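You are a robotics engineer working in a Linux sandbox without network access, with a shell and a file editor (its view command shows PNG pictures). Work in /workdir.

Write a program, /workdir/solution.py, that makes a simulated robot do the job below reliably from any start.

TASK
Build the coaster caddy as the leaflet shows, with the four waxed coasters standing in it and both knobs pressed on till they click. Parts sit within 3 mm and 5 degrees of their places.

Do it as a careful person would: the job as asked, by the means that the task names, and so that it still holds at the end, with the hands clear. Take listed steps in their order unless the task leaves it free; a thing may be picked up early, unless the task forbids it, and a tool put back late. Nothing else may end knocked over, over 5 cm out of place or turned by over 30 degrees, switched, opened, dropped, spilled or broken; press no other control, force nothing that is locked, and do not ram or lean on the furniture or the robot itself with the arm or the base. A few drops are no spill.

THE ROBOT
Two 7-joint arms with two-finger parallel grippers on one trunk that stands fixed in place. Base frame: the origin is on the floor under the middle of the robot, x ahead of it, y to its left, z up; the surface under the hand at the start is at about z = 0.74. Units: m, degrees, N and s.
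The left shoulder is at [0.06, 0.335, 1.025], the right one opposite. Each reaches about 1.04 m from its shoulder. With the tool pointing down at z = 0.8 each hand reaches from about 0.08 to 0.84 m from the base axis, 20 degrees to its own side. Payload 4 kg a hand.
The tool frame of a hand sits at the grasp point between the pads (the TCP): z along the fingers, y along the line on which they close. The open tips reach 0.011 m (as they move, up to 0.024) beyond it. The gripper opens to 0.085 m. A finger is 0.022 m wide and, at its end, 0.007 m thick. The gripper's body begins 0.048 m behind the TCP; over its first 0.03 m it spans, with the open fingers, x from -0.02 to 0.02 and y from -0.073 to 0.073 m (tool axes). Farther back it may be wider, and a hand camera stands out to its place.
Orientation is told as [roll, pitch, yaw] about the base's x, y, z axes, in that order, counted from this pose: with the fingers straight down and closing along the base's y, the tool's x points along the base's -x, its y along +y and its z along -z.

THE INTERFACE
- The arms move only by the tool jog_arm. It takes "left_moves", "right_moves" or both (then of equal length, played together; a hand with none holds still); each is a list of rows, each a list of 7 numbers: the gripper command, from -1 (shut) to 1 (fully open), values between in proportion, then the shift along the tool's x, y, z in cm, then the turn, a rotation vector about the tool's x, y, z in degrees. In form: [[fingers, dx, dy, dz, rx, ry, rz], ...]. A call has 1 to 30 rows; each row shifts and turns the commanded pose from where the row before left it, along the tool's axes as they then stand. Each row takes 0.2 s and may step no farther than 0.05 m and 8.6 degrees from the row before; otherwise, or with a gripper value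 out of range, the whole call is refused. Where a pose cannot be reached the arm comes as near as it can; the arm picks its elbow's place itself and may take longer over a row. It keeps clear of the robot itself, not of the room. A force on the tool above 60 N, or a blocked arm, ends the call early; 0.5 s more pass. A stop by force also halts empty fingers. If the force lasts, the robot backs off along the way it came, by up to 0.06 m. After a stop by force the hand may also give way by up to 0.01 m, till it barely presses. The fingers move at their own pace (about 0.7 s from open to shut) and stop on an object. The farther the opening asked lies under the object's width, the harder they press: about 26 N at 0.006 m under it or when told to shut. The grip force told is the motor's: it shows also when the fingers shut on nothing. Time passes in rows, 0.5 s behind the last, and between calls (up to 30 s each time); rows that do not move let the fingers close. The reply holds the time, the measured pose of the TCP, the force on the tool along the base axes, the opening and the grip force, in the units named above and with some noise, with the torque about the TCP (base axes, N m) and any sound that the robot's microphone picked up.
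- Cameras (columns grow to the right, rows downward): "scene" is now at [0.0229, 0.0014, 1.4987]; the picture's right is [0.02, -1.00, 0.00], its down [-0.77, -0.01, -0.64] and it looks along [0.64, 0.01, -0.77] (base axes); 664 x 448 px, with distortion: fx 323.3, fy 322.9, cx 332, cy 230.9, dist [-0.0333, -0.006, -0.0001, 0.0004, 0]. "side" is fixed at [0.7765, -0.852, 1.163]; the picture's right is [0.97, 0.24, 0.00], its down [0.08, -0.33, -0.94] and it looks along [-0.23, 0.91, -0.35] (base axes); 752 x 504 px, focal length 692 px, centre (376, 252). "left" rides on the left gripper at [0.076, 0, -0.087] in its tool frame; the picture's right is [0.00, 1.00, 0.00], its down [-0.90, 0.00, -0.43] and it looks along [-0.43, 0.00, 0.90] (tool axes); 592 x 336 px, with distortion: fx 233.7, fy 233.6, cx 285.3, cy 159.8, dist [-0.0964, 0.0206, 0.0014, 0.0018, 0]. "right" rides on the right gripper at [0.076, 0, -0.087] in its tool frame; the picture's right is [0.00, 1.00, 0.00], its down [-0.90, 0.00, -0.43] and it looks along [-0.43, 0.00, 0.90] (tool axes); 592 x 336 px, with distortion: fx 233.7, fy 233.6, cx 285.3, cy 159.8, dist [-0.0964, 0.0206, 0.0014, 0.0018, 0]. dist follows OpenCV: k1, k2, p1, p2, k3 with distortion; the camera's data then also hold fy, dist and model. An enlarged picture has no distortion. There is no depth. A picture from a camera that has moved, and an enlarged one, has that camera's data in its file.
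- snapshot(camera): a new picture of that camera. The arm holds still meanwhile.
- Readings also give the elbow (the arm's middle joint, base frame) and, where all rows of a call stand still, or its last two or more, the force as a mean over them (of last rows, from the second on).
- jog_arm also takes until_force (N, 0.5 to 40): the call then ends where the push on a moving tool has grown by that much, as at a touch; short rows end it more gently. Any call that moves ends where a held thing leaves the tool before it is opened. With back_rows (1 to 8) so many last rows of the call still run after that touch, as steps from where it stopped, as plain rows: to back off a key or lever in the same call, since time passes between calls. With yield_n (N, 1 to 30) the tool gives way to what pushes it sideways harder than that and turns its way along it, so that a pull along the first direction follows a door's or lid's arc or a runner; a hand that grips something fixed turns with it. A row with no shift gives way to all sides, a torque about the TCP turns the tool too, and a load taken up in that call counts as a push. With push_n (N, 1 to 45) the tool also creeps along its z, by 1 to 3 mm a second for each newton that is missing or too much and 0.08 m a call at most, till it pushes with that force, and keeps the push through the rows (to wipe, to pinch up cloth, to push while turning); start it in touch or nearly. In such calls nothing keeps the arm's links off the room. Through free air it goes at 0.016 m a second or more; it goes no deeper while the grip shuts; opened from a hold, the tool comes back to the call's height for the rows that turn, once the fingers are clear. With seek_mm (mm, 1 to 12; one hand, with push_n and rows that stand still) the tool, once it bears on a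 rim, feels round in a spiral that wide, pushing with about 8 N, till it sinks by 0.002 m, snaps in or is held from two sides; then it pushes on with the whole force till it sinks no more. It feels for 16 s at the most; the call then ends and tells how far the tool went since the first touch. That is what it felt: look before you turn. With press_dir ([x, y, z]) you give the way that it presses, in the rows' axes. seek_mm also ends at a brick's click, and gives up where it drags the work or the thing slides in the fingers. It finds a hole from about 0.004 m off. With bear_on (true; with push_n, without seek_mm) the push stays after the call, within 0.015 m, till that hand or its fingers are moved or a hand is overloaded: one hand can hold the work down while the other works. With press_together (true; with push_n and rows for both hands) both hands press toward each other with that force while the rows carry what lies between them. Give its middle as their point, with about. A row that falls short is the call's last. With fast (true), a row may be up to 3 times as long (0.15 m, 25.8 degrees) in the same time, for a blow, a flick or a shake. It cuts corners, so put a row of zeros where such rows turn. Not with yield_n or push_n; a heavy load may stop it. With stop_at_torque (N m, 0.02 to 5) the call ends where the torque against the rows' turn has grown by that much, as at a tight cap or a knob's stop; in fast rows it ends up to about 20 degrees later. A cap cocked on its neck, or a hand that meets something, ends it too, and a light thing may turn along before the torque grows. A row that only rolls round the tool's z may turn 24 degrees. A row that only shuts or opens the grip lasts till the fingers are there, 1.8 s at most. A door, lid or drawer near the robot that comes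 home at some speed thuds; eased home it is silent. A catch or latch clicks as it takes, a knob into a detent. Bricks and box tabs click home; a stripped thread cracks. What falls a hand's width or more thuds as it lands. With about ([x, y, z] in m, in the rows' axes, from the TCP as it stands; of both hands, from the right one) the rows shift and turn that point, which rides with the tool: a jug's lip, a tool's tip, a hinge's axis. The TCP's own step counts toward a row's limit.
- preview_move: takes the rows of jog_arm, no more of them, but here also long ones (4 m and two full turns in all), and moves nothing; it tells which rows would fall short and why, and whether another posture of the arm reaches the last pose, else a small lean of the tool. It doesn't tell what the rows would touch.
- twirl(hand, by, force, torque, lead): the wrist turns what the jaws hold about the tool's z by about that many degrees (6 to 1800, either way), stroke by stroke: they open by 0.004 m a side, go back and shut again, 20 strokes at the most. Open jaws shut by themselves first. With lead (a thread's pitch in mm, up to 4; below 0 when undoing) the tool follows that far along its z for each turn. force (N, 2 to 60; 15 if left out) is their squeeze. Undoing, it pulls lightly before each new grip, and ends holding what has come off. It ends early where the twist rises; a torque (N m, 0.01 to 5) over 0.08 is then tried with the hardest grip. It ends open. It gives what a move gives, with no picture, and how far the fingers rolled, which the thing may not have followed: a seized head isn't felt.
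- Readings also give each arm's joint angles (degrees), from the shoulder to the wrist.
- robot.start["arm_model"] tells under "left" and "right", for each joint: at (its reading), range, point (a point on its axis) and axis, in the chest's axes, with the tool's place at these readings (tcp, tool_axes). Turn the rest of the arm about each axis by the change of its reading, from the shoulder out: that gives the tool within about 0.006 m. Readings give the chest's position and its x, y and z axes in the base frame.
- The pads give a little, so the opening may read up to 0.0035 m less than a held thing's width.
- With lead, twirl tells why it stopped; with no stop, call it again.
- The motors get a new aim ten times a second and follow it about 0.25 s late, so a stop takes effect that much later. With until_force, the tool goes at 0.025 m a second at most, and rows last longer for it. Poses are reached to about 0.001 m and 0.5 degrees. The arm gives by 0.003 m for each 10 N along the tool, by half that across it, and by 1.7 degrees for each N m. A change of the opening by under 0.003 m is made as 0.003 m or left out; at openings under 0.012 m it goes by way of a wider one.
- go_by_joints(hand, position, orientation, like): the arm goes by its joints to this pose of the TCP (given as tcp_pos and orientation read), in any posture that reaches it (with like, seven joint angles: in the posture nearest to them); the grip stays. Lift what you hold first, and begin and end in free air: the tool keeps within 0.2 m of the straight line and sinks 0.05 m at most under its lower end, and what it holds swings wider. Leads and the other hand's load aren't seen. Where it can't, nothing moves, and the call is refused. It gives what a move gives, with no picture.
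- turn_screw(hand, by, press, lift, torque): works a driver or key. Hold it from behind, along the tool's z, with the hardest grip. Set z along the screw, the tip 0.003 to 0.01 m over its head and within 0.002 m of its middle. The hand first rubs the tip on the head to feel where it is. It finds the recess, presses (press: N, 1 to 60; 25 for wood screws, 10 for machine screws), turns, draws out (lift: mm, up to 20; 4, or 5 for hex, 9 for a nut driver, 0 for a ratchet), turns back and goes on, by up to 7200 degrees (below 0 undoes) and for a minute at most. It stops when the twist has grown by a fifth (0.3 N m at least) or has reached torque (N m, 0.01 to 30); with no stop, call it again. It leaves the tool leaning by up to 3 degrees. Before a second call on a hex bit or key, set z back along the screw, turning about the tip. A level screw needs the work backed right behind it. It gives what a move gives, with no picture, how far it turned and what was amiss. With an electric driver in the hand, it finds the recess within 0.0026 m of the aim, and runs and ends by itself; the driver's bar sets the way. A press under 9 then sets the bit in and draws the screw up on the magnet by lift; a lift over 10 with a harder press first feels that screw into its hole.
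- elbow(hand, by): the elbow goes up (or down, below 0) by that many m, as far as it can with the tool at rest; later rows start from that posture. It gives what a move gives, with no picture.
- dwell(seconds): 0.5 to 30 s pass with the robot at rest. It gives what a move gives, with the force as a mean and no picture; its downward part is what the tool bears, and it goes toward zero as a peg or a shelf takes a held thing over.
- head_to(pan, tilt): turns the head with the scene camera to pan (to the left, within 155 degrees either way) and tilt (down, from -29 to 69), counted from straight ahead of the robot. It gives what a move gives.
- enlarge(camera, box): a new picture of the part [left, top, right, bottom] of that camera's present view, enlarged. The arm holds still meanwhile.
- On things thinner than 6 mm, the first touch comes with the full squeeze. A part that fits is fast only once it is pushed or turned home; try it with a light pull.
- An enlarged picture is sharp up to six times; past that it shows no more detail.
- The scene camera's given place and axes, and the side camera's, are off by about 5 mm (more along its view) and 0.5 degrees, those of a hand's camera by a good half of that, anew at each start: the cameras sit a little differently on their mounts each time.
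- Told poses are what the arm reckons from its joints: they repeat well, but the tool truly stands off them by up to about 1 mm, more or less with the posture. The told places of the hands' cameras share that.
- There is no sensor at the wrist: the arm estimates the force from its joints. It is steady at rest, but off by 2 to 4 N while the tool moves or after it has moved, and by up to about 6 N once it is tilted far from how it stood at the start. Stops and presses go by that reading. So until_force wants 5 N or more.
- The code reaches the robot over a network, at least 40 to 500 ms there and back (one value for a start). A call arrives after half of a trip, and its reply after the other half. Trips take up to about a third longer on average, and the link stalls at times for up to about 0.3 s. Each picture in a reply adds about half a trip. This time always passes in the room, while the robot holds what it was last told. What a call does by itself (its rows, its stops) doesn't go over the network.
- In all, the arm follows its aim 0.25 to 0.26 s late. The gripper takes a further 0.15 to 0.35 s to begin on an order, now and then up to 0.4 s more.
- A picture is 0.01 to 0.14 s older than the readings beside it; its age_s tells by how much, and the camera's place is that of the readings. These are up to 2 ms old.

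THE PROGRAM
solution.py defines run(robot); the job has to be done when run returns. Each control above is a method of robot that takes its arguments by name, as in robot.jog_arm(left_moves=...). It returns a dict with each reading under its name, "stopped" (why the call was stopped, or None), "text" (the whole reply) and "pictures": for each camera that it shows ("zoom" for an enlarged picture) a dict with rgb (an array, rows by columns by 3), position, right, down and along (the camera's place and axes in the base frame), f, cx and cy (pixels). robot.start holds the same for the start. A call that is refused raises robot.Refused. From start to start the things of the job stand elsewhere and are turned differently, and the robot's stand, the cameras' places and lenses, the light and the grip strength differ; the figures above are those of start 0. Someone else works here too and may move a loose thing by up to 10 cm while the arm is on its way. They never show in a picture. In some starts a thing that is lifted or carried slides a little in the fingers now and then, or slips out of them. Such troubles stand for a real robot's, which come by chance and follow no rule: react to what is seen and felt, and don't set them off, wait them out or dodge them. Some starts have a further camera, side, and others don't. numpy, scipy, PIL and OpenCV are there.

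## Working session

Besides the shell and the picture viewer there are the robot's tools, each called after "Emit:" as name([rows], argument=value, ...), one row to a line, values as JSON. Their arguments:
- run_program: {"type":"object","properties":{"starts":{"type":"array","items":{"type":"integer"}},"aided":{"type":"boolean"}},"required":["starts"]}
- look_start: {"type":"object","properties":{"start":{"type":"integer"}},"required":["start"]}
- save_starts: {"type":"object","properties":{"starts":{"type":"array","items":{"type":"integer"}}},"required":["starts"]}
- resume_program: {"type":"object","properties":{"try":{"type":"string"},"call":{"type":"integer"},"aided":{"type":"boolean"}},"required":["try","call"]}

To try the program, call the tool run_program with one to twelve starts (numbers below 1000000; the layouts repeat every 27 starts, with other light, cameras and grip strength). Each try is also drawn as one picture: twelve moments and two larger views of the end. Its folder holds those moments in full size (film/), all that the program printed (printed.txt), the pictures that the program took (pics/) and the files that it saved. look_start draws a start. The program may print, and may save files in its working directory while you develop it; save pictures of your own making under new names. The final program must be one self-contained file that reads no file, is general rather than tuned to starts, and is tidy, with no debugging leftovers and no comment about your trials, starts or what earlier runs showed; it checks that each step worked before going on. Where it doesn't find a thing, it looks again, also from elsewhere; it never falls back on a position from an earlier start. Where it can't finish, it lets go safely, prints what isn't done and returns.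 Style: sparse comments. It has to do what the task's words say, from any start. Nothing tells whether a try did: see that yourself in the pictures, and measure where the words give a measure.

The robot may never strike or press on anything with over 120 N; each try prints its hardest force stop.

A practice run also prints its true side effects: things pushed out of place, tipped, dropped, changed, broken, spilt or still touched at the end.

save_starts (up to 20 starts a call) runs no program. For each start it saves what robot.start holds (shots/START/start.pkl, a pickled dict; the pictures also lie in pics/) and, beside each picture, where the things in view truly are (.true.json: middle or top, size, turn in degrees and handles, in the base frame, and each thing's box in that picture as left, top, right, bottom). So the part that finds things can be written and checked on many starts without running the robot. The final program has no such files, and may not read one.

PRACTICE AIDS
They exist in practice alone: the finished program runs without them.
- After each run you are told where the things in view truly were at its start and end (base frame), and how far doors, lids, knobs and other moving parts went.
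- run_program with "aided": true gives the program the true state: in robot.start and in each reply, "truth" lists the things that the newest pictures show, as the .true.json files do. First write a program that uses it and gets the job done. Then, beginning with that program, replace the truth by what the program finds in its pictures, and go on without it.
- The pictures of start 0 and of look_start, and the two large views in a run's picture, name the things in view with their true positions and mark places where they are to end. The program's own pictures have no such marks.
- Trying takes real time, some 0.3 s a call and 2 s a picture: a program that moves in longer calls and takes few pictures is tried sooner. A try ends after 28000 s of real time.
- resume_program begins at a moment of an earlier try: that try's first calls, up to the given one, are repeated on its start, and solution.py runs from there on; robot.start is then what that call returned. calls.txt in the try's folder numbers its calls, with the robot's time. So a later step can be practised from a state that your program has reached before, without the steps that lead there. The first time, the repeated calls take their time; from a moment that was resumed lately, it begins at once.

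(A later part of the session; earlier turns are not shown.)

```bash
cd /workdir; sed -n 360,720p dev/p5_job.py
```

```text
        A, G = (plan.take(), inverse(plan.grip.T)) if plan.G is None else (arm.aim, plan.G)
        down, shape = plan.grip.down, part.kind.shape
        down = shifted(down, -np.r_[apply(down, shape.middle())[:2], shape.bottom(down)])
        by_walls = bench.wall_places(part.kind, down) if onward == self.next_plans else []
        things, load = bench.things(part) + bench.keep_off, plan.load()
        for margin in (0.004,) if by_walls else (0.025, 0.007):
            spots = [(2 * arm.lifting_strain(T) ** 2 + gap(A, T)[0] * 2 + abs(arm.winding(T) - arm.winding(A)) / 300, P, T)
                     for P, T in ((P, P @ inverse(G)) for P in by_walls or bench.free_places(part, down, margin))]
            apart, tried = 0.015 if by_walls else 0.07, [A]
            for cost, P, T in sorted(spots, key=lambda spot: spot[0]):
                if (cost < 3.5 and len(tried) < 30 and all(d > apart or angle > 25 for d, angle in (gap(T, other) for other in tried))
                        and clearance(load.moved(T), things) > margin and bench.room(T, plan.opening(), part) > margin / 3):
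                    tried.append(T)
                    way = self.drag_way(plan, T) if dragged else True
                    if way and (not onward or self.as_if(part, P, onward)):
                        yield P, T, way if dragged else self.carry_way(plan, A, T)[0]

    def shift_plan(self, parts, onward, moves):
        """A way to bring one of these parts, by one of its moves, to where that planner gets on."""
        plans = [plan for part in parts for plan in self.roomy(self.takes(part, moves(part)))]
        for plan in sorted(plans, key=lambda plan: plan.cost)[:6]:
            for _, plan.put, way in islice(self.free_spots(plan, onward), 6):
                if self.can_travel(plan.arm, drawn_back(plan.take(), 0.06), [plan.take()] + way + [plan.put]):
                    return plan
        return None

    def choose(self, kind):
        parts = self.bench.loose_ones(kind)
        strays, laid_out = [part for part in parts if part.stray], [part for part in parts if not part.stray]
        if kind.wood == "pale":  # from the open end of their holder
            laid_out = sorted(laid_out, key=lambda part: gap(part.T, self.bench.base)[0])[:1]
        planners = [self.seat_plan, self.pivot_plan]
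        planners += [partial(self.shift_plan, onward=onward, moves=moves) for onward in (self.next_plans, self.upright_takes, None)
                     for moves in (Part.flat_grips, Part.upright_grips, Part.drags)]
        for group, planner in product((strays, laid_out), planners):
            plan = planner(group)
            if plan:
                return plan
        self.forget((strays + laid_out)[0])
        raise Trouble(f"the {kind.name} can't be reached")

    def forget(self, part):
        """Has a part looked for afresh."""
        self.bench.loose.remove(part)
        self.spot = part.middle()

    # -------- the steps

    def approach(self, kind):
        """Brings a hand over a part of this kind and looks at it; None if things aren't as planned."""
        plan = self.choose(kind)
        before, self.spot = plan.part.T, plan.part.middle()
        self.tried.append((plan.arm, plan.grip))
        self.travel(plan.arm, drawn_back(plan.take(), 0.06))
        picture = plan.arm.look()
        if not self.bench.update(picture, plan.part):
            self.look_for_base()
        elif plan.part in self.bench.loose:
            if kind is KNOB and self.bench.lies_down(picture, plan.part):
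                self.forget(plan.part)
            elif gap(before, plan.part.T)[0] < 0.03 and self.bench.room(plan.take(), plan.opening(), plan.part) > 0.0:
                return plan
        return None

    def come_down(self, plan, T):
        arm = plan.arm
        arm.command = 2 * plan.opening() / OPEN - 1
        over = drawn_back(T, min(0.15, arm.T[2, 3] - T[2, 3]))
        self.move(arm, line(arm.aim, over, 0.01) + [over] * 3)
        self.move(arm, line(over, T, 0.005), until_force=10)

    def pivot(self, plan):
        arm, part, grip = plan.arm, plan.part, plan.grip
        self.forget(part)
        self.come_down(plan, plan.take())
        idle = arm.force
        self.move(arm, line(arm.aim, grip.way[0], 0.002), bearing=True)
        if (arm.force - idle) @ grip.out > 2.5:
            self.move(arm, grip.way[1:], bearing=True)
            part.T = grip.stood
            self.bench.loose.append(part)
            self.spot = part.middle()
        self.move(arm, line(arm.aim, raised(arm.aim, 0.008), 0.0005) + [raised(arm.aim, z) for z in (0.012, 0.02, 0.035, 0.05)])

    def drag(self, plan):
        arm, way = plan.arm, self.drag_way(plan, plan.put)
        self.forget(plan.part)
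        if way:
            self.come_down(plan, raised(way[0], 0.008))
            arm.follow(line(arm.aim, raised(way[0], -0.005), 0.0015), until_force=5)
            way = paced(way[:1] + way, 0.004)
            for piece in np.array_split(np.array(way), len(way) // 25 + 1):
                arm.follow([raised(T, arm.aim[2, 3] - T[2, 3]) for T in piece], push_n=6)
            self.spot = arm.T[:3, 3] + TIP * arm.T[:3, 2]
            self.move(arm, line(arm.aim, raised(arm.aim, 0.04), 0.008))

    def take(self, plan):
        arm, part = plan.arm, plan.part
        self.forget(part)
        self.come_down(plan, plan.take())
        arm.grip(0.0)
        if not -0.004 < arm.width - plan.grip.width < 0.002:
            raise Trouble(f"the fingers didn't close on the {part.kind.name}")
        plan.G = inverse(arm.T) @ part.T @ plan.grip.rock
        plan.G, plan.width, self.holding = plan.squared(), arm.width, plan
        plan.watch = Watch(arm.look(), plan.load().moved(arm.T), self.bench.things())

    def seating(self, plan, height, offset=(0, 0)):
        """The tool pose that holds the part at this height over its seat."""
        goal = self.bench.base @ plan.seat @ shifted(plan.way_in(height), np.r_[offset, 0] * MM)
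        T = goal @ inverse(plan.squared())
        return shifted(T, goal[:3, 3] - (T @ plan.G)[:3, 3])

    def standing(self, plan):
        """The held part's offset from its way in (mm) and its height over its seat."""
        at = apply(inverse(self.bench.base @ plan.seat), plan.held()[:3, 3]) - plan.part.kind.rest * UP
        return (at - plan.way_in(at[2])[:3, 3])[:2] / MM, at[2]

    def carry(self, plan):
        """Brings the held part over its seat, with a look before the narrow stretch."""
        arm = plan.arm
        for leg in range(6):
            hover = self.seating(plan, plan.part.kind.hover)
            distance, angle = gap(arm.T, hover)
            if leg and distance < 0.008 and angle < 8:
                return
            way, roomy, _ = self.carry_way(plan, arm.aim, hover)
            self.move(arm, way[:roomy])
            if leg or len(way) - roomy < 4:
                self.move(arm, paced([arm.aim] + way[roomy:] + [hover], 0.005), until_force=9)
            self.sight(plan)
        raise Trouble(f"the {plan.part.kind.name} didn't get over its place")

    def feel_in(self, plan):
        """Lowers the held part; where it catches, tries likely places round about. True once it is home."""
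        arm, kind = plan.arm, plan.part.kind
        gates = np.array(list(kind.gates)) * MM
        wanted = aimed = np.zeros(2)
        height, caught, gate, odds = kind.hover, np.inf, None, None
        for _ in range(22):
            last = max([-0.006, *gates[gates + 0.004 < height] + 0.0025])
            steps = [height]
            while steps[-1] > last:
                near = any(-0.004 < steps[-1] - z < 0.005 for z in (*gates, 0.0, -0.004))
                steps.append(max(last, steps[-1] - (0.0012 if near else 0.004)))
            down = [self.seating(plan, z, aimed) for z in steps]
            lift = raised(arm.aim, max(0.0, down[0][2, 3] - arm.aim[2, 3]))
            stopped = arm.follow([lift] + line(lift, down[0], 0.002, 1) + down, until_force=7)
            self.check_hold()
            at, height = self.standing(plan)
            if height < -0.003 - kind.rest:  # it gives way in the fingers, or nothing is under it
                return False
            if height < (4 + kind.slide) * MM and (stopped or last < 0):
                return True
            if stopped or height > last + 0.002:
                nearest = min(kind.gates, key=lambda z: abs(z - height / MM))
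                if nearest == gate and height < caught - 0.004:  # it gives way in the fingers
                    return False
                if height < caught - 0.0025:
                    caught, gate, odds = height, nearest, Odds(wanted, kind.gates[nearest])
                if height < caught + 0.002:
                    odds.missed(at)
                wanted = odds.best()
                height += 0.0025
            aimed = wanted + np.clip(0.6 * (aimed - at), -1, 1)
        return False

    def insert(self, plan):
        for _ in range(3):
            self.carry(plan)
            if self.feel_in(plan):
                return
            offset, height = self.standing(plan)
            hover = plan.part.kind.hover
            self.move(plan.arm, [self.seating(plan, z, offset) for z in np.arange(min(height, hover - 0.004) + 0.004, hover + 0.002, 0.004)])
        raise Trouble(f"the {plan.part.kind.name} didn't go home")

    def reach_in(self, arm, T):
        """Brings the shut fingers down to T."""
        if norm(T[:2, 3] - arm.aim[:2, 3]) > 0.02 or abs(wrap(heading(T) - heading(arm.aim))) > 20:
            self.travel(arm, raised(T, 0.04), -1.0)
        arm.grip(0.0)
        over = raised(T, arm.aim[2, 3] - T[2, 3])
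        self.move(arm, line(arm.aim, over, 0.008) + line(over, raised(T, 0.025), 0.012))
        self.move(arm, line(arm.aim, T, 0.004), until_force=10)

    def feel_top(self, arm, touch):
        """Sets the shut fingers on a part; returns how much higher than at that pose they stand."""
        self.reach_in(arm, raised(touch, 0.008))
        arm.follow(line(arm.aim, raised(touch, -0.006), 0.0012), until_force=7)
        return arm.T[2, 3] - touch[2, 3]

    def press_home(self, plan):
        """Presses lightly on a part's top; True if it is home."""
        top = plan.part.kind.shape.points()[:, 2].max() * UP
        touch = touching(self.goal(plan), apply(self.bench.base @ plan.seat, top), -UP)
        proud = self.feel_top(plan.arm, touch)
        self.move(plan.arm, line(plan.arm.aim, drawn_back(touch, 0.05), 0.008))
        return abs(proud) < 0.0022

    def presser(self, top):
        """The handiest arm to press on a point from above, and its pose there."""
        choices = []
        for arm, turn, lean in product(self.arms, range(0, 360, 30), (0, 12, -12, 24, -24, 36, -36)):
            T = touching(tool(top, heading(arm.aim) + turn, lean), top, -UP)
            cost = arm.lifting_strain(T) ** 2 + gap(arm.T, T)[0] + abs(arm.winding(T) - 180 + arm.joints[6]) / 200 + abs(lean) / 40
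            choices.append((cost, arm, T))
        choices = sorted(choices, key=lambda choice: choice[0])[:15]
        return min(choices, key=lambda choice: choice[0] - 300 * min(self.bench.room(choice[2], 0.0), 0.008))[1:]

    def click(self, knob):
        """Presses a knob that sits on its peg, harder and harder, till it clicks and stays so."""
        self.bench.fitted.remove(knob)
        self.spot = apply(self.bench.base @ knob.T, 0.022 * UP)
        arm, touch = self.presser(self.spot)
        self.make_way(arm)
        arm.clicked = False
        if self.feel_top(arm, touch) > -0.004:
            for force in (22, 30, 38):
                if not arm.clicked:
                    arm.follow(line(arm.aim, raised(arm.aim, -0.0004 * force), 0.001), until_force=force)
        self.move(arm, line(arm.aim, drawn_back(touch, 0.05), 0.008))
        if not arm.clicked:
            raise Trouble("the knob didn't click")
        self.bench.fitted.append(replace(knob, clicked=True))
        self.spot = None

    def pushes(self, plan):
        """For each end of a rail, the tool's pose as it pushes the rail just past its seat; the handier end first."""
        found = []
        for end, lean in product((1, -1), (0, 12, 24, 36)):
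            turned = pose(pitch=end * lean) @ tool((0, 0, 0), heading(plan.grip.T))
            T = self.bench.base @ plan.seat @ touching(turned, (end * 0.082, 0, 0.014), np.array([-end, 0, 0]))
            room = self.bench.room(T, 0.0, plan.part)
            found.append((plan.arm.lifting_strain(T) ** 2 + 3 * (1 - room / 0.012) ** 2 + abs(lean - 12) / 60, end, T))
        best = sorted((min((f for f in found if f[1] == end), key=lambda f: f[0]) for end in (1, -1)), key=lambda f: f[0])
        return [(end, T) for cost, end, T in best if cost < 4 or cost == best[0][0]]

    def push_along(self, plan, pushes):
        """Pushes a rail that lies in its slots to and fro till it is home."""
        arm = plan.arm
        for end, T in (pushes * 3)[:3]:
            out = end * 0.011 * (self.bench.base @ plan.seat)[:3, 0]
            start = shifted(T, out + 0.011 * UP)
            self.reach_in(arm, start)
            arm.follow(line(arm.aim, T, 0.0012), until_force=9)
            self.move(arm, line(arm.aim, shifted(T, out), 0.004) + line(shifted(T, out), raised(start, 0.04), 0.01))
            if self.press_home(plan):
                return True
        return False

    def let_go(self, arm):
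        self.holding = None
        arm.grip(arm.width + (0.005 if abs(arm.width - 0.015) < 0.002 else 0.012))
        self.move(arm, line(arm.aim, drawn_back(arm.aim, 0.07), 0.008))

    def put_down(self, plan):
        """Sets the held part on a free spot of the bench, or failing that on whatever is under it."""
        arm, part = plan.arm, plan.part
        for P, T, way in (spot for onward in (self.next_plans, None) for spot in islice(self.free_spots(plan, onward), 6)):
            if arm.can_follow(way + [T]):
                self.move(arm, way)
                arm.follow(line(arm.aim, raised(T, -0.012), 0.002), until_force=12 if plan.slid else 6)
                self.check_hold()
                part.T, part.rough, part.stray = settled(part.kind, P), False, True
                self.bench.loose.append(part)
                break
        else:
            height = part.kind.shape.bottom(plan.held()) - TABLE
            arm.follow(line(arm.aim, raised(arm.aim, -height - 0.005), 0.003), until_force=6)
        self.let_go(arm)

    def sits_right(self, plan):
        """Whether the part shows in its seat; its cross edges tell the most about its height."""
        plan.arm.grip(0.05)
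        picture, bench, shape = plan.arm.look(), self.bench, plan.part.kind.shape
        base_seen = bench.check_base(picture, shape.moved(bench.base @ plan.seat))
        whole = fit([picture], Guess(shape, bench.base @ plan.seat, spread(0.7, 0.7, 4, 2, 1, 0.5)), bench.things())
        across = Shape(shape.solids, [shape.marks[abs(shape.marks["along"][:, 1]) > 0.7]])
        ends = fit([picture], Guess(across, whole.T, spread(1, 0, 0.7, 0, 0.5, 0)), bench.things(), 0.002)
        return base_seen and whole.change[2] < 0.0025 and min(whole.match, ends.match) > 0.53

    def fit_one(self, kind):
        plan = self.approach(kind)
        if not plan:
            return
        {Grip: self.take, Pivot: self.pivot, Drag: self.drag}[type(plan.grip)](plan)
        if plan.seat is None:
            return
        pushes = self.pushes(plan) if kind is RAIL else None
        plan.lead = pushes[0][0] if pushes else plan.lead
        self.insert(plan)
        self.let_go(plan.arm)
        plan.part.T = plan.seat
        if kind is RAIL:
            home = self.push_along(plan, pushes)
        else:
            home = kind is KNOB or self.sits_right(plan) or (kind is not COASTER and self.press_home(plan))
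        if not home:
            raise Trouble(f"the {kind.name} doesn't sit right")
        self.bench.fitted.append(plan.part)
        self.spot, self.tried = None, []

    def free_hands(self):
        if self.holding:
            self.put_down(self.holding)
        for arm in self.arms:
            if arm.command < 0 and arm.width > 0.004 and arm.command < 2 * arm.width / OPEN - 1.2:
                self.let_go(arm)

    def do_step(self, kind):
        trouble = Trouble(f"the {kind.name} couldn't be taken")
        for _ in range(len(kind.seats) + 14):
            try:
                self.free_hands()
                if self.bench.missing(kind) and (self.spot is not None or not self.bench.loose_ones(kind)):
                    self.look_for(kind)
                if self.bench.free_seats(kind):
                    self.fit_one(kind)
                for knob in [part for part in self.bench.fitted if part.kind is KNOB and not part.clicked]:
                    self.click(knob)
            except self.failures as failure:
                trouble = failure
            if not self.bench.free_seats(kind):
                return
            if isinstance(trouble, Lost) and not self.bench.loose_ones(kind):
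                break
        raise trouble

    def finish(self):
        for step in [self.free_hands] + [partial(self.park, arm) for arm in self.arms]:
            try:
                step()
            except self.failures as failure:
                print("The hands aren't clear:", failure)

    def build(self):
        self.survey()
        for kind in STEPS:
            self.do_step(kind)


def run(robot):
    job = Job(robot)
    try:
        job.build()
    except job.failures as failure:
        print(f"Stopped: {failure}. Not fitted:",
              ", ".join(f"{len(job.bench.free_seats(kind))} x {kind.name}" for kind in STEPS if job.bench.free_seats(kind)))
    job.finish()
```

```bash
cd /workdir; cat dev/dbg.py; cat dev/drop.py; cat mk.sh; cat dev/resume.sh; cat dev/sum.py
```

```text
# ---- development hooks (not part of the final program)
import pickle, time, traceback
_L = open("log.txt", "w")
_T0 = time.time()
np.set_printoptions(precision=2, suppress=True, linewidth=220)
def LOG(*a):
    print("%4.0f" % (time.time() - _T0), *a, file=_L, flush=True)
def _show(v): return np.r_[v[:3] * 1000, np.degrees(v[3:])]
def _p(T): return "(%.1f %.1f %.1f | %s)" % (*(T[:3, 3] * 1000), np.round(Rotation.from_matrix(T[:3, :3]).as_euler("xyz", degrees=True), 1))
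_N = [0, 0]
_JOB = [None]
class _Spy:
    def __init__(s, robot):
        s._r = robot; s.start = robot.start; s.Refused = robot.Refused; s.truth = robot.start.get("truth")
    def __getattr__(s, name):
        f = getattr(s._r, name)
        def call(**k):
            _N[0] += 1
            try:
                r = f(**k)
            except s.Refused as e:
                LOG("  #%d" % _N[0], name, "REFUSED", e); raise
            if name == "jog_arm":
                side = "left" if "left_moves" in k else "right"
                extra = {a: b for a, b in k.items() if not a.endswith("moves")}
                known = ("clock", "left_", "right_", "chest", "head", "left joints", "right joints")
                rest = [l for l in r["text"].split("\n") if l.strip() and not l.startswith(known) and not l.startswith("truth")]
                LOG("  #%d t%.0f" % (_N[0], r["clock"]), side[0], len(k[side + "_moves"]), extra or "", r[side + "_tcp_pos"], r[side + "_orientation"], "F", r[side + "_force"], "w", r[side + "_gripper_width"], "J", np.round(r[side + "_joint angles"]).astype(int), "STOP" if r["stopped"] else "", " ".join(rest).replace("the force on the tool changed by as much as was asked; the commanded pose now lies on the row's line, as far along as the tool got", "F")[:400])
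            elif name == "preview_move":
                LOG("  #%d" % _N[0], "preview", r["text"][:160].replace("\n", " "))
            elif name in ("snapshot", "enlarge"):
                s.truth = r.get("truth")
                LOG("  #%d" % _N[0], name, k.get("camera"))
            return r
        return call
def _wrap(cls, name, after):
    f = getattr(cls, name)
    def g(self, *a, **k):
        r = f(self, *a, **k); after(self, r, *a); return r
    setattr(cls, name, g)
def _state(tag, picture):
    job = _JOB[0]; b = job.bench
    st = dict(tag=tag, call=_N[0], data=picture.data, T=picture.T, hand=[(a.side, a.T, a.width) for a in job.arms], base=b.base, fixed=dict(b.fixed), rough=set(b.rough),
              loose=[(p.kind.name, p.T, p.rough) for p in b.loose], fitted=[(p.kind.name, p.T) for p in b.fitted],
              held=job.holding and (job.holding.arm.side, job.holding.part.kind.name, job.holding.G), row=b.row, spot=job.spot, truth=job.robot.truth)
    pickle.dump(st, open("p%03d.pkl" % _N[0], "wb"))
_wrap(Arm, "look", lambda s, r: _state(s.side, r))
_wrap(Job, "overview", lambda s, r, *a: _state("scene", r))
_cal = Arm.calibrate
def _cal2(s, data):
    m = s.camera_match; _cal(s, data)
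    if m != s.camera_match: LOG("calibrate", s.side, round(s.camera_match, 2), _show(untwist(inverse(CAMERA) @ s.camera)))
Arm.calibrate = _cal2
_wrap(Job, "choose", lambda s, r, *a: LOG("PLAN", r.part.kind.name, type(r.grip).__name__, r.arm.side, "cost %.2f" % r.cost, "part", _p(r.part.T), "grip", _p(r.grip.T @ DOWN), "rock %.0f" % gap(r.grip.rock, np.eye(4))[1], "seat", r.seat is not None and _p(r.seat), r.tilt))
_fit = fit
def fit(pictures, guess, *a, **k):
    r = _fit(pictures, guess, *a, **k)
    import sys
    caller = sys._getframe(1).f_code.co_name
    if caller == "refit": caller = sys._getframe(2).f_code.co_name
    if caller not in ("detect", "<genexpr>", "calibrate", "tried", "lies_down"):
        LOG("    fit", caller, "sup %.2f m %.2f n %d" % (r.support, r.match, r.seen), "chg", _show(r.change), _p(r.T))
    return r
def _truth(s, r, *a):
    for t in s.robot.truth or []:
        if "caddy" in t["name"] and "leaflet" not in t["name"] or "waxed" in t["name"]:
            b = s.bench.base
            if norm(np.array(t["centre"][:2]) - b[:2, 3]) < 0.09:
                LOG("      true", t["name"], np.round(apply(inverse(b), t["centre"]) * 1000, 1), "yaw", round(wrap(t["yaw"] - heading(b)), 1), "tilt", t["tilt"])
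_wrap(Job, "sits_right", _truth)
def _held_truth(s, r, *a):
    arm, part, G = a[0].arm, a[0].part, a[0].G
    mid = {"end piece": 0.071, "rail": 0.011, "coaster": 0.0475, "handle bar": 0.006, "knob": 0.011}[part.kind.name]
    c = apply(arm.T @ G, (0, 0, mid))
    ts = [t for t in s.robot.truth or [] if part.kind.name in t["name"]]
    if ts:
        t = min(ts, key=lambda t: norm(t["centre"] - c))
        bs = [u for u in s.robot.truth if u["name"] == "caddy base"]
        eb = (bs[0]["centre"] - apply(s.bench.base, (0, 0, -0.01))) if bs else np.zeros(3)
        LOG("      HELD true-believed", np.round((t["centre"] - c) @ (arm.T @ G)[:3, :3] * 1000, 1), "tilt", t["tilt"], "rel", np.round((t["centre"] - c - eb) @ (arm.T @ G)[:3, :3] * 1000, 1))
_wrap(Watch, "slid", lambda s, r, *a: LOG("    SLIDE" if r else "    held", "[ %d ] weight %.2f" % (not r, s.weight.sum())))
_wrap(Arm, "go_home", lambda s, r, *a: LOG("NOTE home", s.side, s.joints, s.reply["stopped"], _p(s.T)))
_sight = Job.sight
def _sight2(self, plan):
    try: _sight(self, plan)
    finally: _held_truth(self, None, plan)
Job.sight = _sight2
def _touched(s, r, plan):
    LOG("NOTE touch", r); s.robot.snapshot(camera=plan.arm.side) if s.robot.truth else 0; _truth(s, r)
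_wrap(Job, "press_home", _touched)
_wrap(Bench, "lies_down", lambda s, r, *a: r and LOG("NOTE lies down"))
_wrap(Job, "feel_top", lambda s, r, *a: LOG("NOTE proud %.1f" % (r * 1000)))
_wrap(Job, "pushes", lambda s, r, *a: LOG("NOTE pushes", [(e, _p(T @ DOWN)) for e, T in r]))
_wrap(Job, "standing", lambda s, r, *a: LOG("      at", r[0], "h %.1f" % (r[1] * 1000)))
_KINDS = {k.name: k for k in STEPS}
def _dump(job):
    b = job.bench
    pickle.dump(dict(base=b.base, fixed=b.fixed, rough=b.rough, row=b.row, keep_off=[(q.planes, q.wire) for q in b.keep_off.solids],
                     loose=[(p.kind.name, p.T, p.rough, p.stray) for p in b.loose], fitted=[(p.kind.name, p.T) for p in b.fitted], spot=job.spot,
                     arms=[(a.camera, a.aim, a.command) for a in job.arms]), open("s%03d.pkl" % _N[0], "wb"))
    LOG("STATE at call", _N[0])
def _restore(job, st):
    b = job.bench
    b.base, b.fixed, b.rough, b.keep_off = st["base"], st["fixed"], st["rough"], Shape([Solid(*q) for q in st["keep_off"]])
    b.row = st["row"]
    job.spot = st.get("spot"); b.loose = [Part(_KINDS[n], *r) for n, *r in st["loose"]]; b.fitted = [Part(_KINDS[n], T, clicked=True) for n, T in st["fitted"]]
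    for a, v in zip(job.arms, st["arms"]): a.camera, a.aim, a.command = v; a.camera_match = 1
_fit_one = Job.fit_one
def _fit_one2(self, kind):
    _dump(self); return _fit_one(self, kind)
Job.fit_one = _fit_one2
def _located(s, r, pictures, kind, spot):
    b = s
    LOG("LOCATED", kind.name, r, "loose", [(_p(p.T), np.round(p.middle() * 1000, 1)) for p in b.loose if p.stray], "fitted", len(b.fitted))
    LOG("      truth", [(t["centre"], t.get("yaw"), t.get("tilt")) for t in _JOB[0].robot.truth or [] if kind.name in t["name"]])
_wrap(Bench, "find_stray", _located)
_loc = locate
def locate(*a):
    r = _loc(*a); LOG("  locate", r and "score %.2f match %.2f n %d %s" % (r.score, r.match, r.seen, _p(r.T))); return r
_step = Job.do_step
Job.do_step = lambda self, kind: self.bench.free_seats(kind) and _step(self, kind)
_init = Job.__init__
def _init2(self, robot):
    _JOB[0] = self; _init(self, robot)
Job.__init__ = _init2
_tinit = Trouble.__init__
Trouble.__init__ = lambda s, *a: ("couldn't be taken" in a[0] or LOG("TROUBLE", *a), _tinit(s, *a))[1]
_run = run
def run(robot):
    spy = _Spy(robot)
    _run(spy)
    if _JOB[0].bench.free_seats(KNOB) and spy.truth:
        for cam in ("left", "right", "scene"):
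            r = spy.snapshot(camera=cam)
            LOG("FINAL", cam, [(t["name"], t["centre"], t.get("yaw"), t.get("tilt")) for t in r["truth"] if "caddy" in t["name"] or "waxed" in t["name"]])
    LOG("end")

# forced drops
import zlib
_rng = np.random.default_rng(int(time.time() * 1000) % 1000003)
_DROPS = dict(order=None, takes=0, at=None, done=0)
_DROP_P = np.array(globals().get("_DROP_P", [1, 1, 1, 1, 1.6, 1.6, 1.6, 1.6, 0.7, 0.5, 0.5]), float)
_DROPS["order"] = set(_rng.choice(11, globals().get("_DROP_N", 1), False, _DROP_P / _DROP_P.sum()).tolist())
_take0 = Job.take
def _take1(self, plan):
    _take0(self, plan)
    n = len(self.bench.fitted)
    if n in _DROPS["order"] and plan.seat is not None:
        _DROPS["order"].discard(n); _DROPS["at"] = int(_rng.integers(7, 26))
Job.take = _take1
_move0 = Job.move
def _move1(self, arm, path, **options):
    if not self.holding or _DROPS["at"] is None or len(path) < 6:
        return _move0(self, arm, path, **options)
    k = min(_DROPS["at"], len(path) - 2, 25); _DROPS["at"] = None
    plan = self.holding
    rows = rows_along(arm.aim, path[:k + 2], arm.command)
    for r in rows[k - 1:]: r[0] = 2 * (plan.grip.width + 0.004) / OPEN - 1
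    arm.note(arm.robot.jog_arm(**{arm.side + "_moves": rows})); arm.aim = arm.T
    LOG("DROP", plan.part.kind.name, "row", k, "of", len(path), "held", _p(plan.held()))
    arm.width = 0.0; _DROPS["done"] += 1
    self.check_hold()
Job.move = _move1
#!/bin/sh
# ./mk.sh [final]
cd /workdir
if [ "$1" = final ]; then cat dev/p[0-9]_*.py > solution.py; else cat dev/p[0-9]_*.py dev/dbg.py > solution.py; fi
python3 -m py_compile solution.py && wc -l solution.py
#!/bin/sh
# resume.sh RUN CALL [extra file]: dev build that takes up the state saved at that call
cd /workdir; cat dev/p[0-9]_*.py dev/dbg.py > solution.py
python3 - $1 $2 >> solution.py <<'P'
import sys,base64
d=base64.b64encode(open('/workdir/runs/%s/s%03d.pkl'%(sys.argv[1],int(sys.argv[2])),'rb').read()).decode()
print('import base64\n_ST = pickle.loads(base64.b64decode("%s"))\n_N[0] = %d\nJob.survey = lambda self: _restore(self, _ST)'%(d,int(sys.argv[2])))
P
[ -n "$3" ] && cat $3 >> solution.py
python3 -m py_compile solution.py
# sum.py RUNPREFIX: one line per part
import sys,glob,re
for d in sorted(glob.glob('/workdir/runs/%s*'%sys.argv[1]),key=lambda d:int(d.split('start')[1])):
    out=[];cur=None
    for l in open(d+'/log.txt'):
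        if ' PLAN ' in l:
            m=re.search(r'PLAN (.*) (left|right) cost',l); cur=[m.group(1)[0].upper()+m.group(2)[0],0,'']; out.append(cur)
        elif cur is None: 
            if 'TROUBLE' in l: out.append(['!'+l.split('TROUBLE')[1].strip(),0,''])
            continue
        elif '   at [' in l: cur[1]+=1
        elif 'SLIDE' in l: cur[2]+='~'
        elif 'TROUBLE' in l: cur[2]+=' !'+l.split('TROUBLE')[1].strip()+'! '
        elif 'heard' in l and 'snap' in l: cur[2]+='*'
        last=l
    print(d.split('/')[-1],' '.join('%s%s%s'%(a,b or '',c) for a,b,c in out),'|',last.strip()[:12])
```

```bash
cd /workdir; sleep 420; cat tmp/f2.txt | cut -c1-220
```

```text
0 [613. -42.] Drag 0.3 d83 38s topple Grip 0.5 d45 101s Grip 0.5 d119 103s Pivot^ 0.4 d16 104s seat3.5 106s
1 [406.  49.] topple Grip 0.7 d274 71s Grip 0.5 d553 73s Pivot^ 0.9 d16 74s seat1.3 75s
2 [538.  -5.] topple Grip 1.5 d41 54s Grip 1.5 d234 56s Pivot^ 0.7 d13 56s seat1.2 57s
3 [456.  65.] topple Grip 0.6 d91 68s Grip 0.9 d47 69s Pivot^ 0.4 d16 70s seat1.3 71s
4 [409.  90.] topple Grip 0.5 d26 60s Grip 1.2 d245 62s Pivot^ 0.4 d13 62s seat1.5 64s
5 [362. -20.] Drag -0.6 d75 31s topple Grip 0.5 d45 102s Grip 0.4 d119 104s Pivot^ 1.0 d13 104s seat1.1 106s
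6 [312. -43.] topple Grip 0.5 d143 92s Grip 1.1 d429 94s Pivot^ 0.4 d13 94s seat0.8 96s
7 [376.  46.] topple Grip 0.4 d368 82s Grip 0.9 d607 85s Pivot^ 0.4 d13 85s seat1.3 88s
0 [ 694. -209.] topple Grip^ 0.4 d24 120s seat2.7 122s
1 [328. -41.] topple Grip^ 0.5 d29 196s seat0.7 196s
```

```bash
cd /workdir; kill -- -$(cat /tmp/bash_jobs.1000/adc43233d3e4/pid); sleep 1; ps aux | grep fall_test | head -3; (timeout 280 python3 dev/fall_test.py r 8 9 10 11 12 13 > tmp/f3.txt 2>&1 &) ; timeout 280 python3 dev/fall_test.py c 30 31 32 33 34 35 > tmp/f4.txt 2>&1; sleep 5; cat tmp/f3.txt tmp/f4.txt | cut -c1-200; for s in 125 127 136; do grep -n "STATE\|LOCATED\|DROP\|TROUBLE" runs/060_start$s/log.txt | cut -c1-170 | head -20; done
```

```text
agent    15253  0.0  0.0   4320  2652 ?        S    14:26   0:00 grep fall_test
8 [ 292. -195.] Grip 1.9 d439 4s Pivot^ 0.8 d16 5s seat1.4 7s
9 [411.  48.] Grip 0.8 d193 2s Pivot^ 0.4 d13 2s seat1.0 4s
10 [443.  -6.] Grip 3.8 d364 5s Pivot^ 0.5 d13 5s seat1.4 7s
11 [356. 243.] Grip 0.6 d137 2s Pivot^ 0.5 d16 3s seat1.1 5s
12 [352.  40.] Grip 1.1 d197 3s Pivot^ 0.4 d13 3s seat1.6 6s
13 [293.  30.] Grip 0.5 d65 2s Pivot^ 0.5 d16 3s seat1.3 5s
30 [452.  97.] Drag -0.6 d89 39s Drag -0.7 d32 41s Pivot^ 0.5 d60 41s seat2.7 45s
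31 [393. 127.] Drag -0.7 d33 2s Pivot^ 0.5 d60 2s seat4.9 5s
32 [277.  55.] Drag -0.6 d49 2s Pivot^ 0.4 d60 2s seat4.5 5s
33 [390. 201.] Drag -0.7 d38 2s Pivot^ 0.5 d60 3s seat4.4 4s
34 [330.  35.] Drag -0.6 d50 2s Pivot^ 0.5 d60 2s seat3.5 5s
35 [276.  -2.] Drag -0.6 d50 2s Pivot^ 0.4 d60 2s seat3.0 5s
8:  25 STATE at call 6
47:  85 STATE at call 29
68: 112 DROP end piece row 18 of 24 held (665.4 24.1 791.9 | [-0.1 -0.1 42.6])
69: 112 TROUBLE the end piece slipped out
97: 168 LOCATED end piece True loose [('(679.4 11.2 766.0 | [  90.    0. -131.])', array([626.4,  57.3, 766. ]))] fitted 1
99: 168 STATE at call 67
100: 211 TROUBLE the end piece can't be reached
130: 300 LOCATED end piece True loose [('(679.3 13.1 766.0 | [  90.     0.  -131.1])', array([626.4,  59.3, 766. ]))] fitted 1
132: 300 STATE at call 95
133: 355 TROUBLE the end piece can't be reached
160: 424 LOCATED end piece True loose [('(679.5 13.2 766.0 | [  90.     0.  -131.2])', array([626.6,  59.4, 766. ]))] fitted 1
162: 424 STATE at call 120
163: 490 TROUBLE the end piece can't be reached
191: 569 LOCATED end piece True loose [('(679.4 13.4 766.0 | [  90.     0.  -131.1])', array([626.5,  59.5, 766. ]))] fitted 1
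193: 569 STATE at call 146
194: 624 TROUBLE the end piece can't be reached
221: 690 LOCATED end piece True loose [('(679.3 13.2 766.0 | [  90.     0.  -131.2])', array([626.4,  59.5, 766. ]))] fitted 1
223: 690 STATE at call 171
224: 731 TROUBLE the end piece can't be reached
251: 812 LOCATED end piece True loose [('(679.4 13.1 766.0 | [  90.     0.  -131.1])', array([626.5,  59.4, 766. ]))] fitted 1
7:  27 STATE at call 5
49:  90 STATE at call 27
179: 303 TROUBLE the end piece slid in the fingers
187: 344 STATE at call 107
229: 435 LOCATED end piece True loose [('(780.4 -290.4 745.1 | [86.8 -1.3 45.8])', array([ 830.6, -339.3,  749. ]))] fitted 1
231: 435 STATE at call 143
232: 495 TROUBLE the end piece can't be reached
257: 573 LOCATED end piece True loose [('(780.0 -290.5 746.1 | [87.  -1.3 45.7])', array([ 830.2, -339.6,  749.8]))] fitted 1
259: 573 STATE at call 169
260: 638 TROUBLE the end piece can't be reached
285: 712 LOCATED end piece True loose [('(780.1 -290.5 746.0 | [87.  -1.2 45.7])', array([ 830.2, -339.5,  749.7]))] fitted 1
287: 712 STATE at call 195
288: 782 TROUBLE the end piece can't be reached
313: 865 LOCATED end piece True loose [('(780.0 -290.4 746.1 | [87.  -1.2 45.7])', array([ 830.2, -339.5,  749.8]))] fitted 1
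315: 865 STATE at call 221
316: 916 TROUBLE the end piece can't be reached
341: 982 LOCATED end piece True loose [('(780.1 -290.4 745.7 | [87.  -1.4 45.8])', array([ 830.3, -339.4,  749.4]))] fitted 1
343: 982 STATE at call 247
344:1028 TROUBLE the end piece can't be reached
371:1100 LOCATED end piece True loose [('(780.0 -290.6 746.1 | [87.  -1.4 45.7])', array([ 830.1, -339.7,  749.8]))] fitted 1
7:  23 STATE at call 5
47:  88 STATE at call 27
86: 147 STATE at call 49
140: 254 STATE at call 86
162: 293 DROP rail row 20 of 41 held (363.6 -34.5 799.7 | [-0.2 -0.2 96.7])
163: 293 TROUBLE the rail slipped out
189: 347 LOCATED rail True loose [('(371.6 -16.9 745.0 | [90.  -0.  96.3])', array([382.5, -15.7, 745. ]))] fitted 3
191: 347 STATE at call 122
213: 429 STATE at call 141
229: 469 STATE at call 152
332: 663 TROUBLE the rail doesn't sit right
359: 719 LOCATED rail False loose [] fitted 3
392: 794 LOCATED rail False loose [] fitted 3
421: 865 LOCATED rail True loose [('(530.7 -71.3 783.4 | [ -0.7  -0.  -83.5])', array([530.9, -71.3, 794.4]))] fitted 3
423: 865 STATE at call 307
525:1019 TROUBLE the rail doesn't sit right
553:1069 LOCATED rail True loose [('(531.5 -72.6 784.2 | [ -1.8   0.  -83.4])', array([531.8, -72.5, 795.2]))] fitted 3
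555:1069 STATE at call 403
655:1228 TROUBLE the rail doesn't sit right
684:1274 LOCATED rail False loose [] fitted 3
```

```bash
cd /workdir; cat tmp/e6.py; sed 's/RAIL\]/]/' tmp/e6.py; echo 'STEPS[:] = [END]' > tmp/e5.py; grep -n "KNOB" dev/dbg.py | head; dev/resume.sh 060_start125 67 tmp/e5.py; ls runs | tail -3
```

```text
_ds = Job.do_step
def _ds2(self, kind):
    if kind in (COASTER, BAR, KNOB): raise Trouble("enough")
    _ds(self, kind)
Job.do_step = _ds2

_ds = Job.do_step
def _ds2(self, kind):
    if kind in (COASTER, BAR, KNOB): raise Trouble("enough")
    _ds(self, kind)
Job.do_step = _ds2
134:    if _JOB[0].bench.free_seats(KNOB) and spy.truth:
060_start134
060_start135
060_start136
```

```bash
cd /workdir; sed 's/(COASTER, BAR, KNOB)/(RAIL, COASTER, BAR, KNOB)/' tmp/e6.py > tmp/e5.py; dev/resume.sh 060_start125 67 tmp/e5.py
```

```text
(no output)
```

Emit:
resume_program(try="060_start125", call=67, aided=true)

```text
start 125: the program ran to its end; ended at 378 s after 126 calls; force stops 0; side effects: none; picture: runs/061_start125/film.png
truly, at the start (base frame, m): caddy base middle [0.595, 0.102, 0.75], turned -48.0 degrees; waxed coaster middle [0.379, 0.307, 0.792], turned 45.0 degrees; waxed coaster middle [0.412, 0.274, 0.792], turned 45.0 degrees; waxed coaster middle [0.444, 0.242, 0.792], turned 45.0 degrees; waxed coaster middle [0.477, 0.209, 0.792], turned 45.0 degrees; caddy end piece middle [0.713, -0.027, 0.83], turned -45.0 degrees; caddy rail middle [0.351, 0.1, 0.751], turned 128.0 degrees; caddy end piece middle [0.758, -0.072, 0.83], turned -45.0 degrees; caddy rail middle [0.553, -0.043, 0.751], turned -56.0 degrees; caddy handle bar middle [0.702, -0.169, 0.746], turned 142.0 degrees; caddy knob middle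 [0.693, -0.231, 0.751], turned 40.0 degrees; caddy knob middle [0.852, -0.021, 0.751], turned -123.0 degrees; coaster caddy leaflet middle [0.74, 0.24, 0.873], turned -46.0 degrees; red hose plug middle [0.829, -0.2, 0.747], turned -45.0 degrees; red trainer hose middle [0.81, -0.312, 0.744]; red hose plug middle [0.868, -0.238, 0.747], turned -45.0 degrees
truly, at the end (base frame, m): caddy base middle [0.657, 0.105, 0.75], turned -45.0 degrees; waxed coaster middle [0.379, 0.307, 0.792], turned 45.0 degrees; waxed coaster middle [0.412, 0.274, 0.792], turned 45.0 degrees; waxed coaster middle [0.444, 0.242, 0.792], turned 45.0 degrees; waxed coaster middle [0.477, 0.209, 0.792], turned 45.0 degrees; caddy end piece middle [0.611, 0.151, 0.831], turned -45.0 degrees; caddy rail middle [0.494, -0.055, 0.751], turned 108.0 degrees; caddy end piece middle [0.703, 0.058, 0.831], turned 135.0 degrees; caddy rail middle [0.553, -0.043, 0.751], turned -56.0 degrees; caddy handle bar middle [0.702, -0.169, 0.746], turned 142.0 degrees; caddy knob middle [0.693, -0.231, 0.751], turned 40.0 degrees; caddy knob middle [0.852, -0.021, 0.751], turned -123.0 degrees
Stopped: enough. Not fitted: 2 x rail, 4 x coaster, 1 x handle bar, 2 x knob
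```

```bash
cd /workdir; python3 dev/sum.py 061 | cut -c1-600; grep -n "PLAN\|TROUBLE\|LOCATED" runs/061_start125/log.txt | cut -c1-200; dev/resume.sh 060_start127 143 tmp/e5.py
```

```text
061_start125 Er Er Er~ !the end piece slid in the fingers!  El Er2 !enough!  | 425 end
3: 135 PLAN end piece Grip right cost 0.90 part (679.4 11.2 766.0 | [  90.    0. -131.]) grip (-0.0 21.2 -4.0 | [ 0. 66. 90.]) rock 0 seat False 0.0
27: 178 PLAN end piece Grip right cost 5.33 part (436.4 -34.8 746.0 | [ 90.    0.  164.7]) grip (0.0 19.5 124.8 | [ 0. 88. 90.]) rock 0 seat False 0.0
53: 235 PLAN end piece Grip right cost 1.04 part (271.8 189.5 753.5 | [   0.     0.  -135.3]) grip (0.8 0.0 122.5 | [ 0. 12.  0.]) rock 0 seat (-66.0 0.0 0.0 | [ 0.  0. 90.]) 0
74: 282 TROUBLE the end piece slid in the fingers
86: 304 PLAN end piece Grip left cost 0.88 part (468.8 -9.5 753.5 | [  0.    0.  -75.3]) grip (0.0 0.0 123.0 | [  0.   0. 180.]) rock 0 seat (-66.0 0.0 0.0 | [ 0.  0. 90.]) 0
129: 370 LOCATED end piece True loose [('(473.7 -55.9 753.5 | [ -0.    0.  104.3])', array([473.7, -55.9, 823.7]))] fitted 1
133: 379 PLAN end piece Grip right cost 1.38 part (473.7 -55.9 753.5 | [ -0.    0.  104.3]) grip (1.5 0.0 121.3 | [ 0. 22.  0.]) rock 0 seat (-66.0 0.0 0.0 | [ 0.  0. 90.]) 0
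173: 415 TROUBLE enough
```

Emit:
resume_program(try="060_start127", call=143, aided=true)

```text
start 127: the program ran to its end; ended at 397 s after 48 calls; force stops 0; side effects: none; picture: runs/062_start127/film.png
truly, at the start (base frame, m): caddy base middle [0.65, 0.012, 0.75], turned -145.0 degrees; waxed coaster middle [0.45, 0.236, 0.792], turned 45.0 degrees; waxed coaster middle [0.482, 0.204, 0.792], turned 45.0 degrees; waxed coaster middle [0.515, 0.171, 0.792], turned 45.0 degrees; waxed coaster middle [0.547, 0.139, 0.792], turned 45.0 degrees; caddy end piece middle [0.783, -0.098, 0.83], turned -45.0 degrees; caddy rail middle [0.394, 0.052, 0.751], turned -59.0 degrees; caddy end piece middle [0.829, -0.143, 0.83], turned -45.0 degrees; caddy rail middle [0.443, 0.114, 0.751], turned -30.0 degrees; caddy handle bar middle [0.586, -0.137, 0.746], turned -27.0 degrees; caddy knob middle [0.843, -0.255, 0.751], turned 95.0 degrees; caddy knob middle [0.711, -0.214, 0.751], turned -78.0 degrees; coaster caddy leaflet middle [0.815, 0.163, 0.873], turned -45.0 degrees
truly, at the end (base frame, m): caddy base middle [0.649, 0.013, 0.75], turned -145.0 degrees; waxed coaster middle [0.45, 0.236, 0.792], turned 45.0 degrees; waxed coaster middle [0.482, 0.204, 0.792], turned 45.0 degrees; waxed coaster middle [0.515, 0.171, 0.792], turned 45.0 degrees; waxed coaster middle [0.547, 0.139, 0.792], turned 45.0 degrees; caddy end piece middle [0.595, -0.025, 0.831], turned 35.0 degrees; caddy rail middle [0.394, 0.052, 0.751], turned -59.0 degrees; caddy end piece middle [0.704, 0.05, 0.831], turned 34.0 degrees; caddy rail middle [0.443, 0.114, 0.751], turned -30.0 degrees; caddy handle bar middle [0.586, -0.137, 0.746], turned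 -27.0 degrees; caddy knob middle [0.878, -0.244, 0.751], turned 104.0 degrees; caddy knob middle [0.711, -0.214, 0.751], turned -78.0 degrees
Stopped: enough. Not fitted: 2 x rail, 4 x coaster, 1 x handle bar, 2 x knob
```

```bash
cd /workdir; grep -n "PLAN\|TROUBLE\|LOCATED" runs/062_start127/log.txt | cut -c1-200; dev/resume.sh 060_start136 122 tmp/e6.py
```

```text
3: 168 PLAN end piece Grip right cost 0.43 part (780.4 -290.4 745.1 | [86.8 -1.3 45.8]) grip (-0.0 21.1 -16.9 | [-180.  -78.   90.]) rock 0 seat False 0.0
24: 203 PLAN end piece Grip right cost 5.97 part (725.5 -311.3 746.0 | [  90.     0.  -135.5]) grip (0.0 19.8 134.0 | [-0. 45. 90.]) rock 0 seat (66.0 0.0 0.0 | [ 0.  0. 90.]) 0
63: 241 TROUBLE enough
```

Emit:
resume_program(try="060_start136", call=122, aided=true)

```text
start 136: the program ran to its end; ended at 429 s after 80 calls; force stops 0; side effects: none; picture: runs/063_start136/film.png
truly, at the start (base frame, m): caddy base middle [0.477, -0.079, 0.75], turned 97.0 degrees; waxed coaster middle [0.485, 0.249, 0.792], turned 0.0 degrees; waxed coaster middle [0.485, 0.203, 0.792], turned 0.0 degrees; waxed coaster middle [0.485, 0.157, 0.792], turned 0.0 degrees; waxed coaster middle [0.485, 0.111, 0.792], turned 0.0 degrees; caddy end piece middle [0.485, -0.223, 0.83], turned -90.0 degrees; caddy rail middle [0.315, 0.171, 0.751], turned -84.0 degrees; caddy end piece middle [0.485, -0.287, 0.83], turned -90.0 degrees; caddy rail middle [0.38, 0.125, 0.751], turned 97.0 degrees; caddy handle bar middle [0.321, -0.085, 0.746], turned 62.0 degrees; caddy knob middle [0.499, -0.403, 0.751], turned 93.0 degrees; caddy knob middle [0.383, -0.26, 0.751], turned 174.0 degrees; red hose plug middle [0.445, -0.428, 0.747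], turned -90.0 degrees; coaster caddy leaflet middle [0.687, -0.013, 0.873], turned -93.0 degrees; red hose plug middle [0.445, -0.482, 0.747], turned -90.0 degrees; red trainer hose middle [0.353, -0.493, 0.744]
truly, at the end (base frame, m): caddy base middle [0.477, -0.077, 0.75], turned 97.0 degrees; waxed coaster middle [0.485, 0.249, 0.792], turned 0.0 degrees; waxed coaster middle [0.485, 0.203, 0.792], turned 0.0 degrees; waxed coaster middle [0.485, 0.157, 0.792], turned 0.0 degrees; waxed coaster middle [0.485, 0.111, 0.792], turned 0.0 degrees; caddy end piece middle [0.469, -0.012, 0.831], turned -84.0 degrees; caddy rail middle [0.422, -0.083, 0.787], turned -83.0 degrees; caddy end piece middle [0.484, -0.143, 0.831], turned -84.0 degrees; caddy rail middle [0.531, -0.072, 0.787], turned 97.0 degrees; caddy handle bar middle [0.321, -0.085, 0.746], turned 62.0 degrees; caddy knob middle [0.499, -0.403, 0.751], turned 93.0 degrees; caddy knob middle [0.383, -0.26, 0.751], turned 174.0 degrees; green trainer hose middle [0.353, -0.605, 0.744]
Stopped: enough. Not fitted: 4 x coaster, 1 x handle bar, 2 x knob
```

```bash
cd /workdir; grep -n "PLAN\|TROUBLE\|LOCATED" runs/063_start136/log.txt | cut -c1-200; cp -r dev dev_v10; ./mk.sh
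```

```text
3: 142 PLAN rail Grip right cost 1.13 part (371.6 -16.9 745.0 | [90.  -0.  96.3]) grip (40.0 21.0 11.0 | [-90.   0.   0.]) rock 0 seat False 0.0
32: 187 PLAN rail Pivot left cost 0.36 part (407.9 271.9 745.0 | [ 90.    0.  179.6]) grip (-54.5 22.5 43.6 | [  0. -86. -90.]) rock 0 seat False 0.0
48: 208 PLAN rail Grip left cost 1.05 part (407.9 271.9 740.0 | [  0.    0.  179.6]) grip (0.0 0.0 29.0 | [0. 0. 0.]) rock 0 seat (0.0 -55.0 16.0 | [0. 0. 0.]) 0
103: 263 TROUBLE enough
2322 solution.py
```

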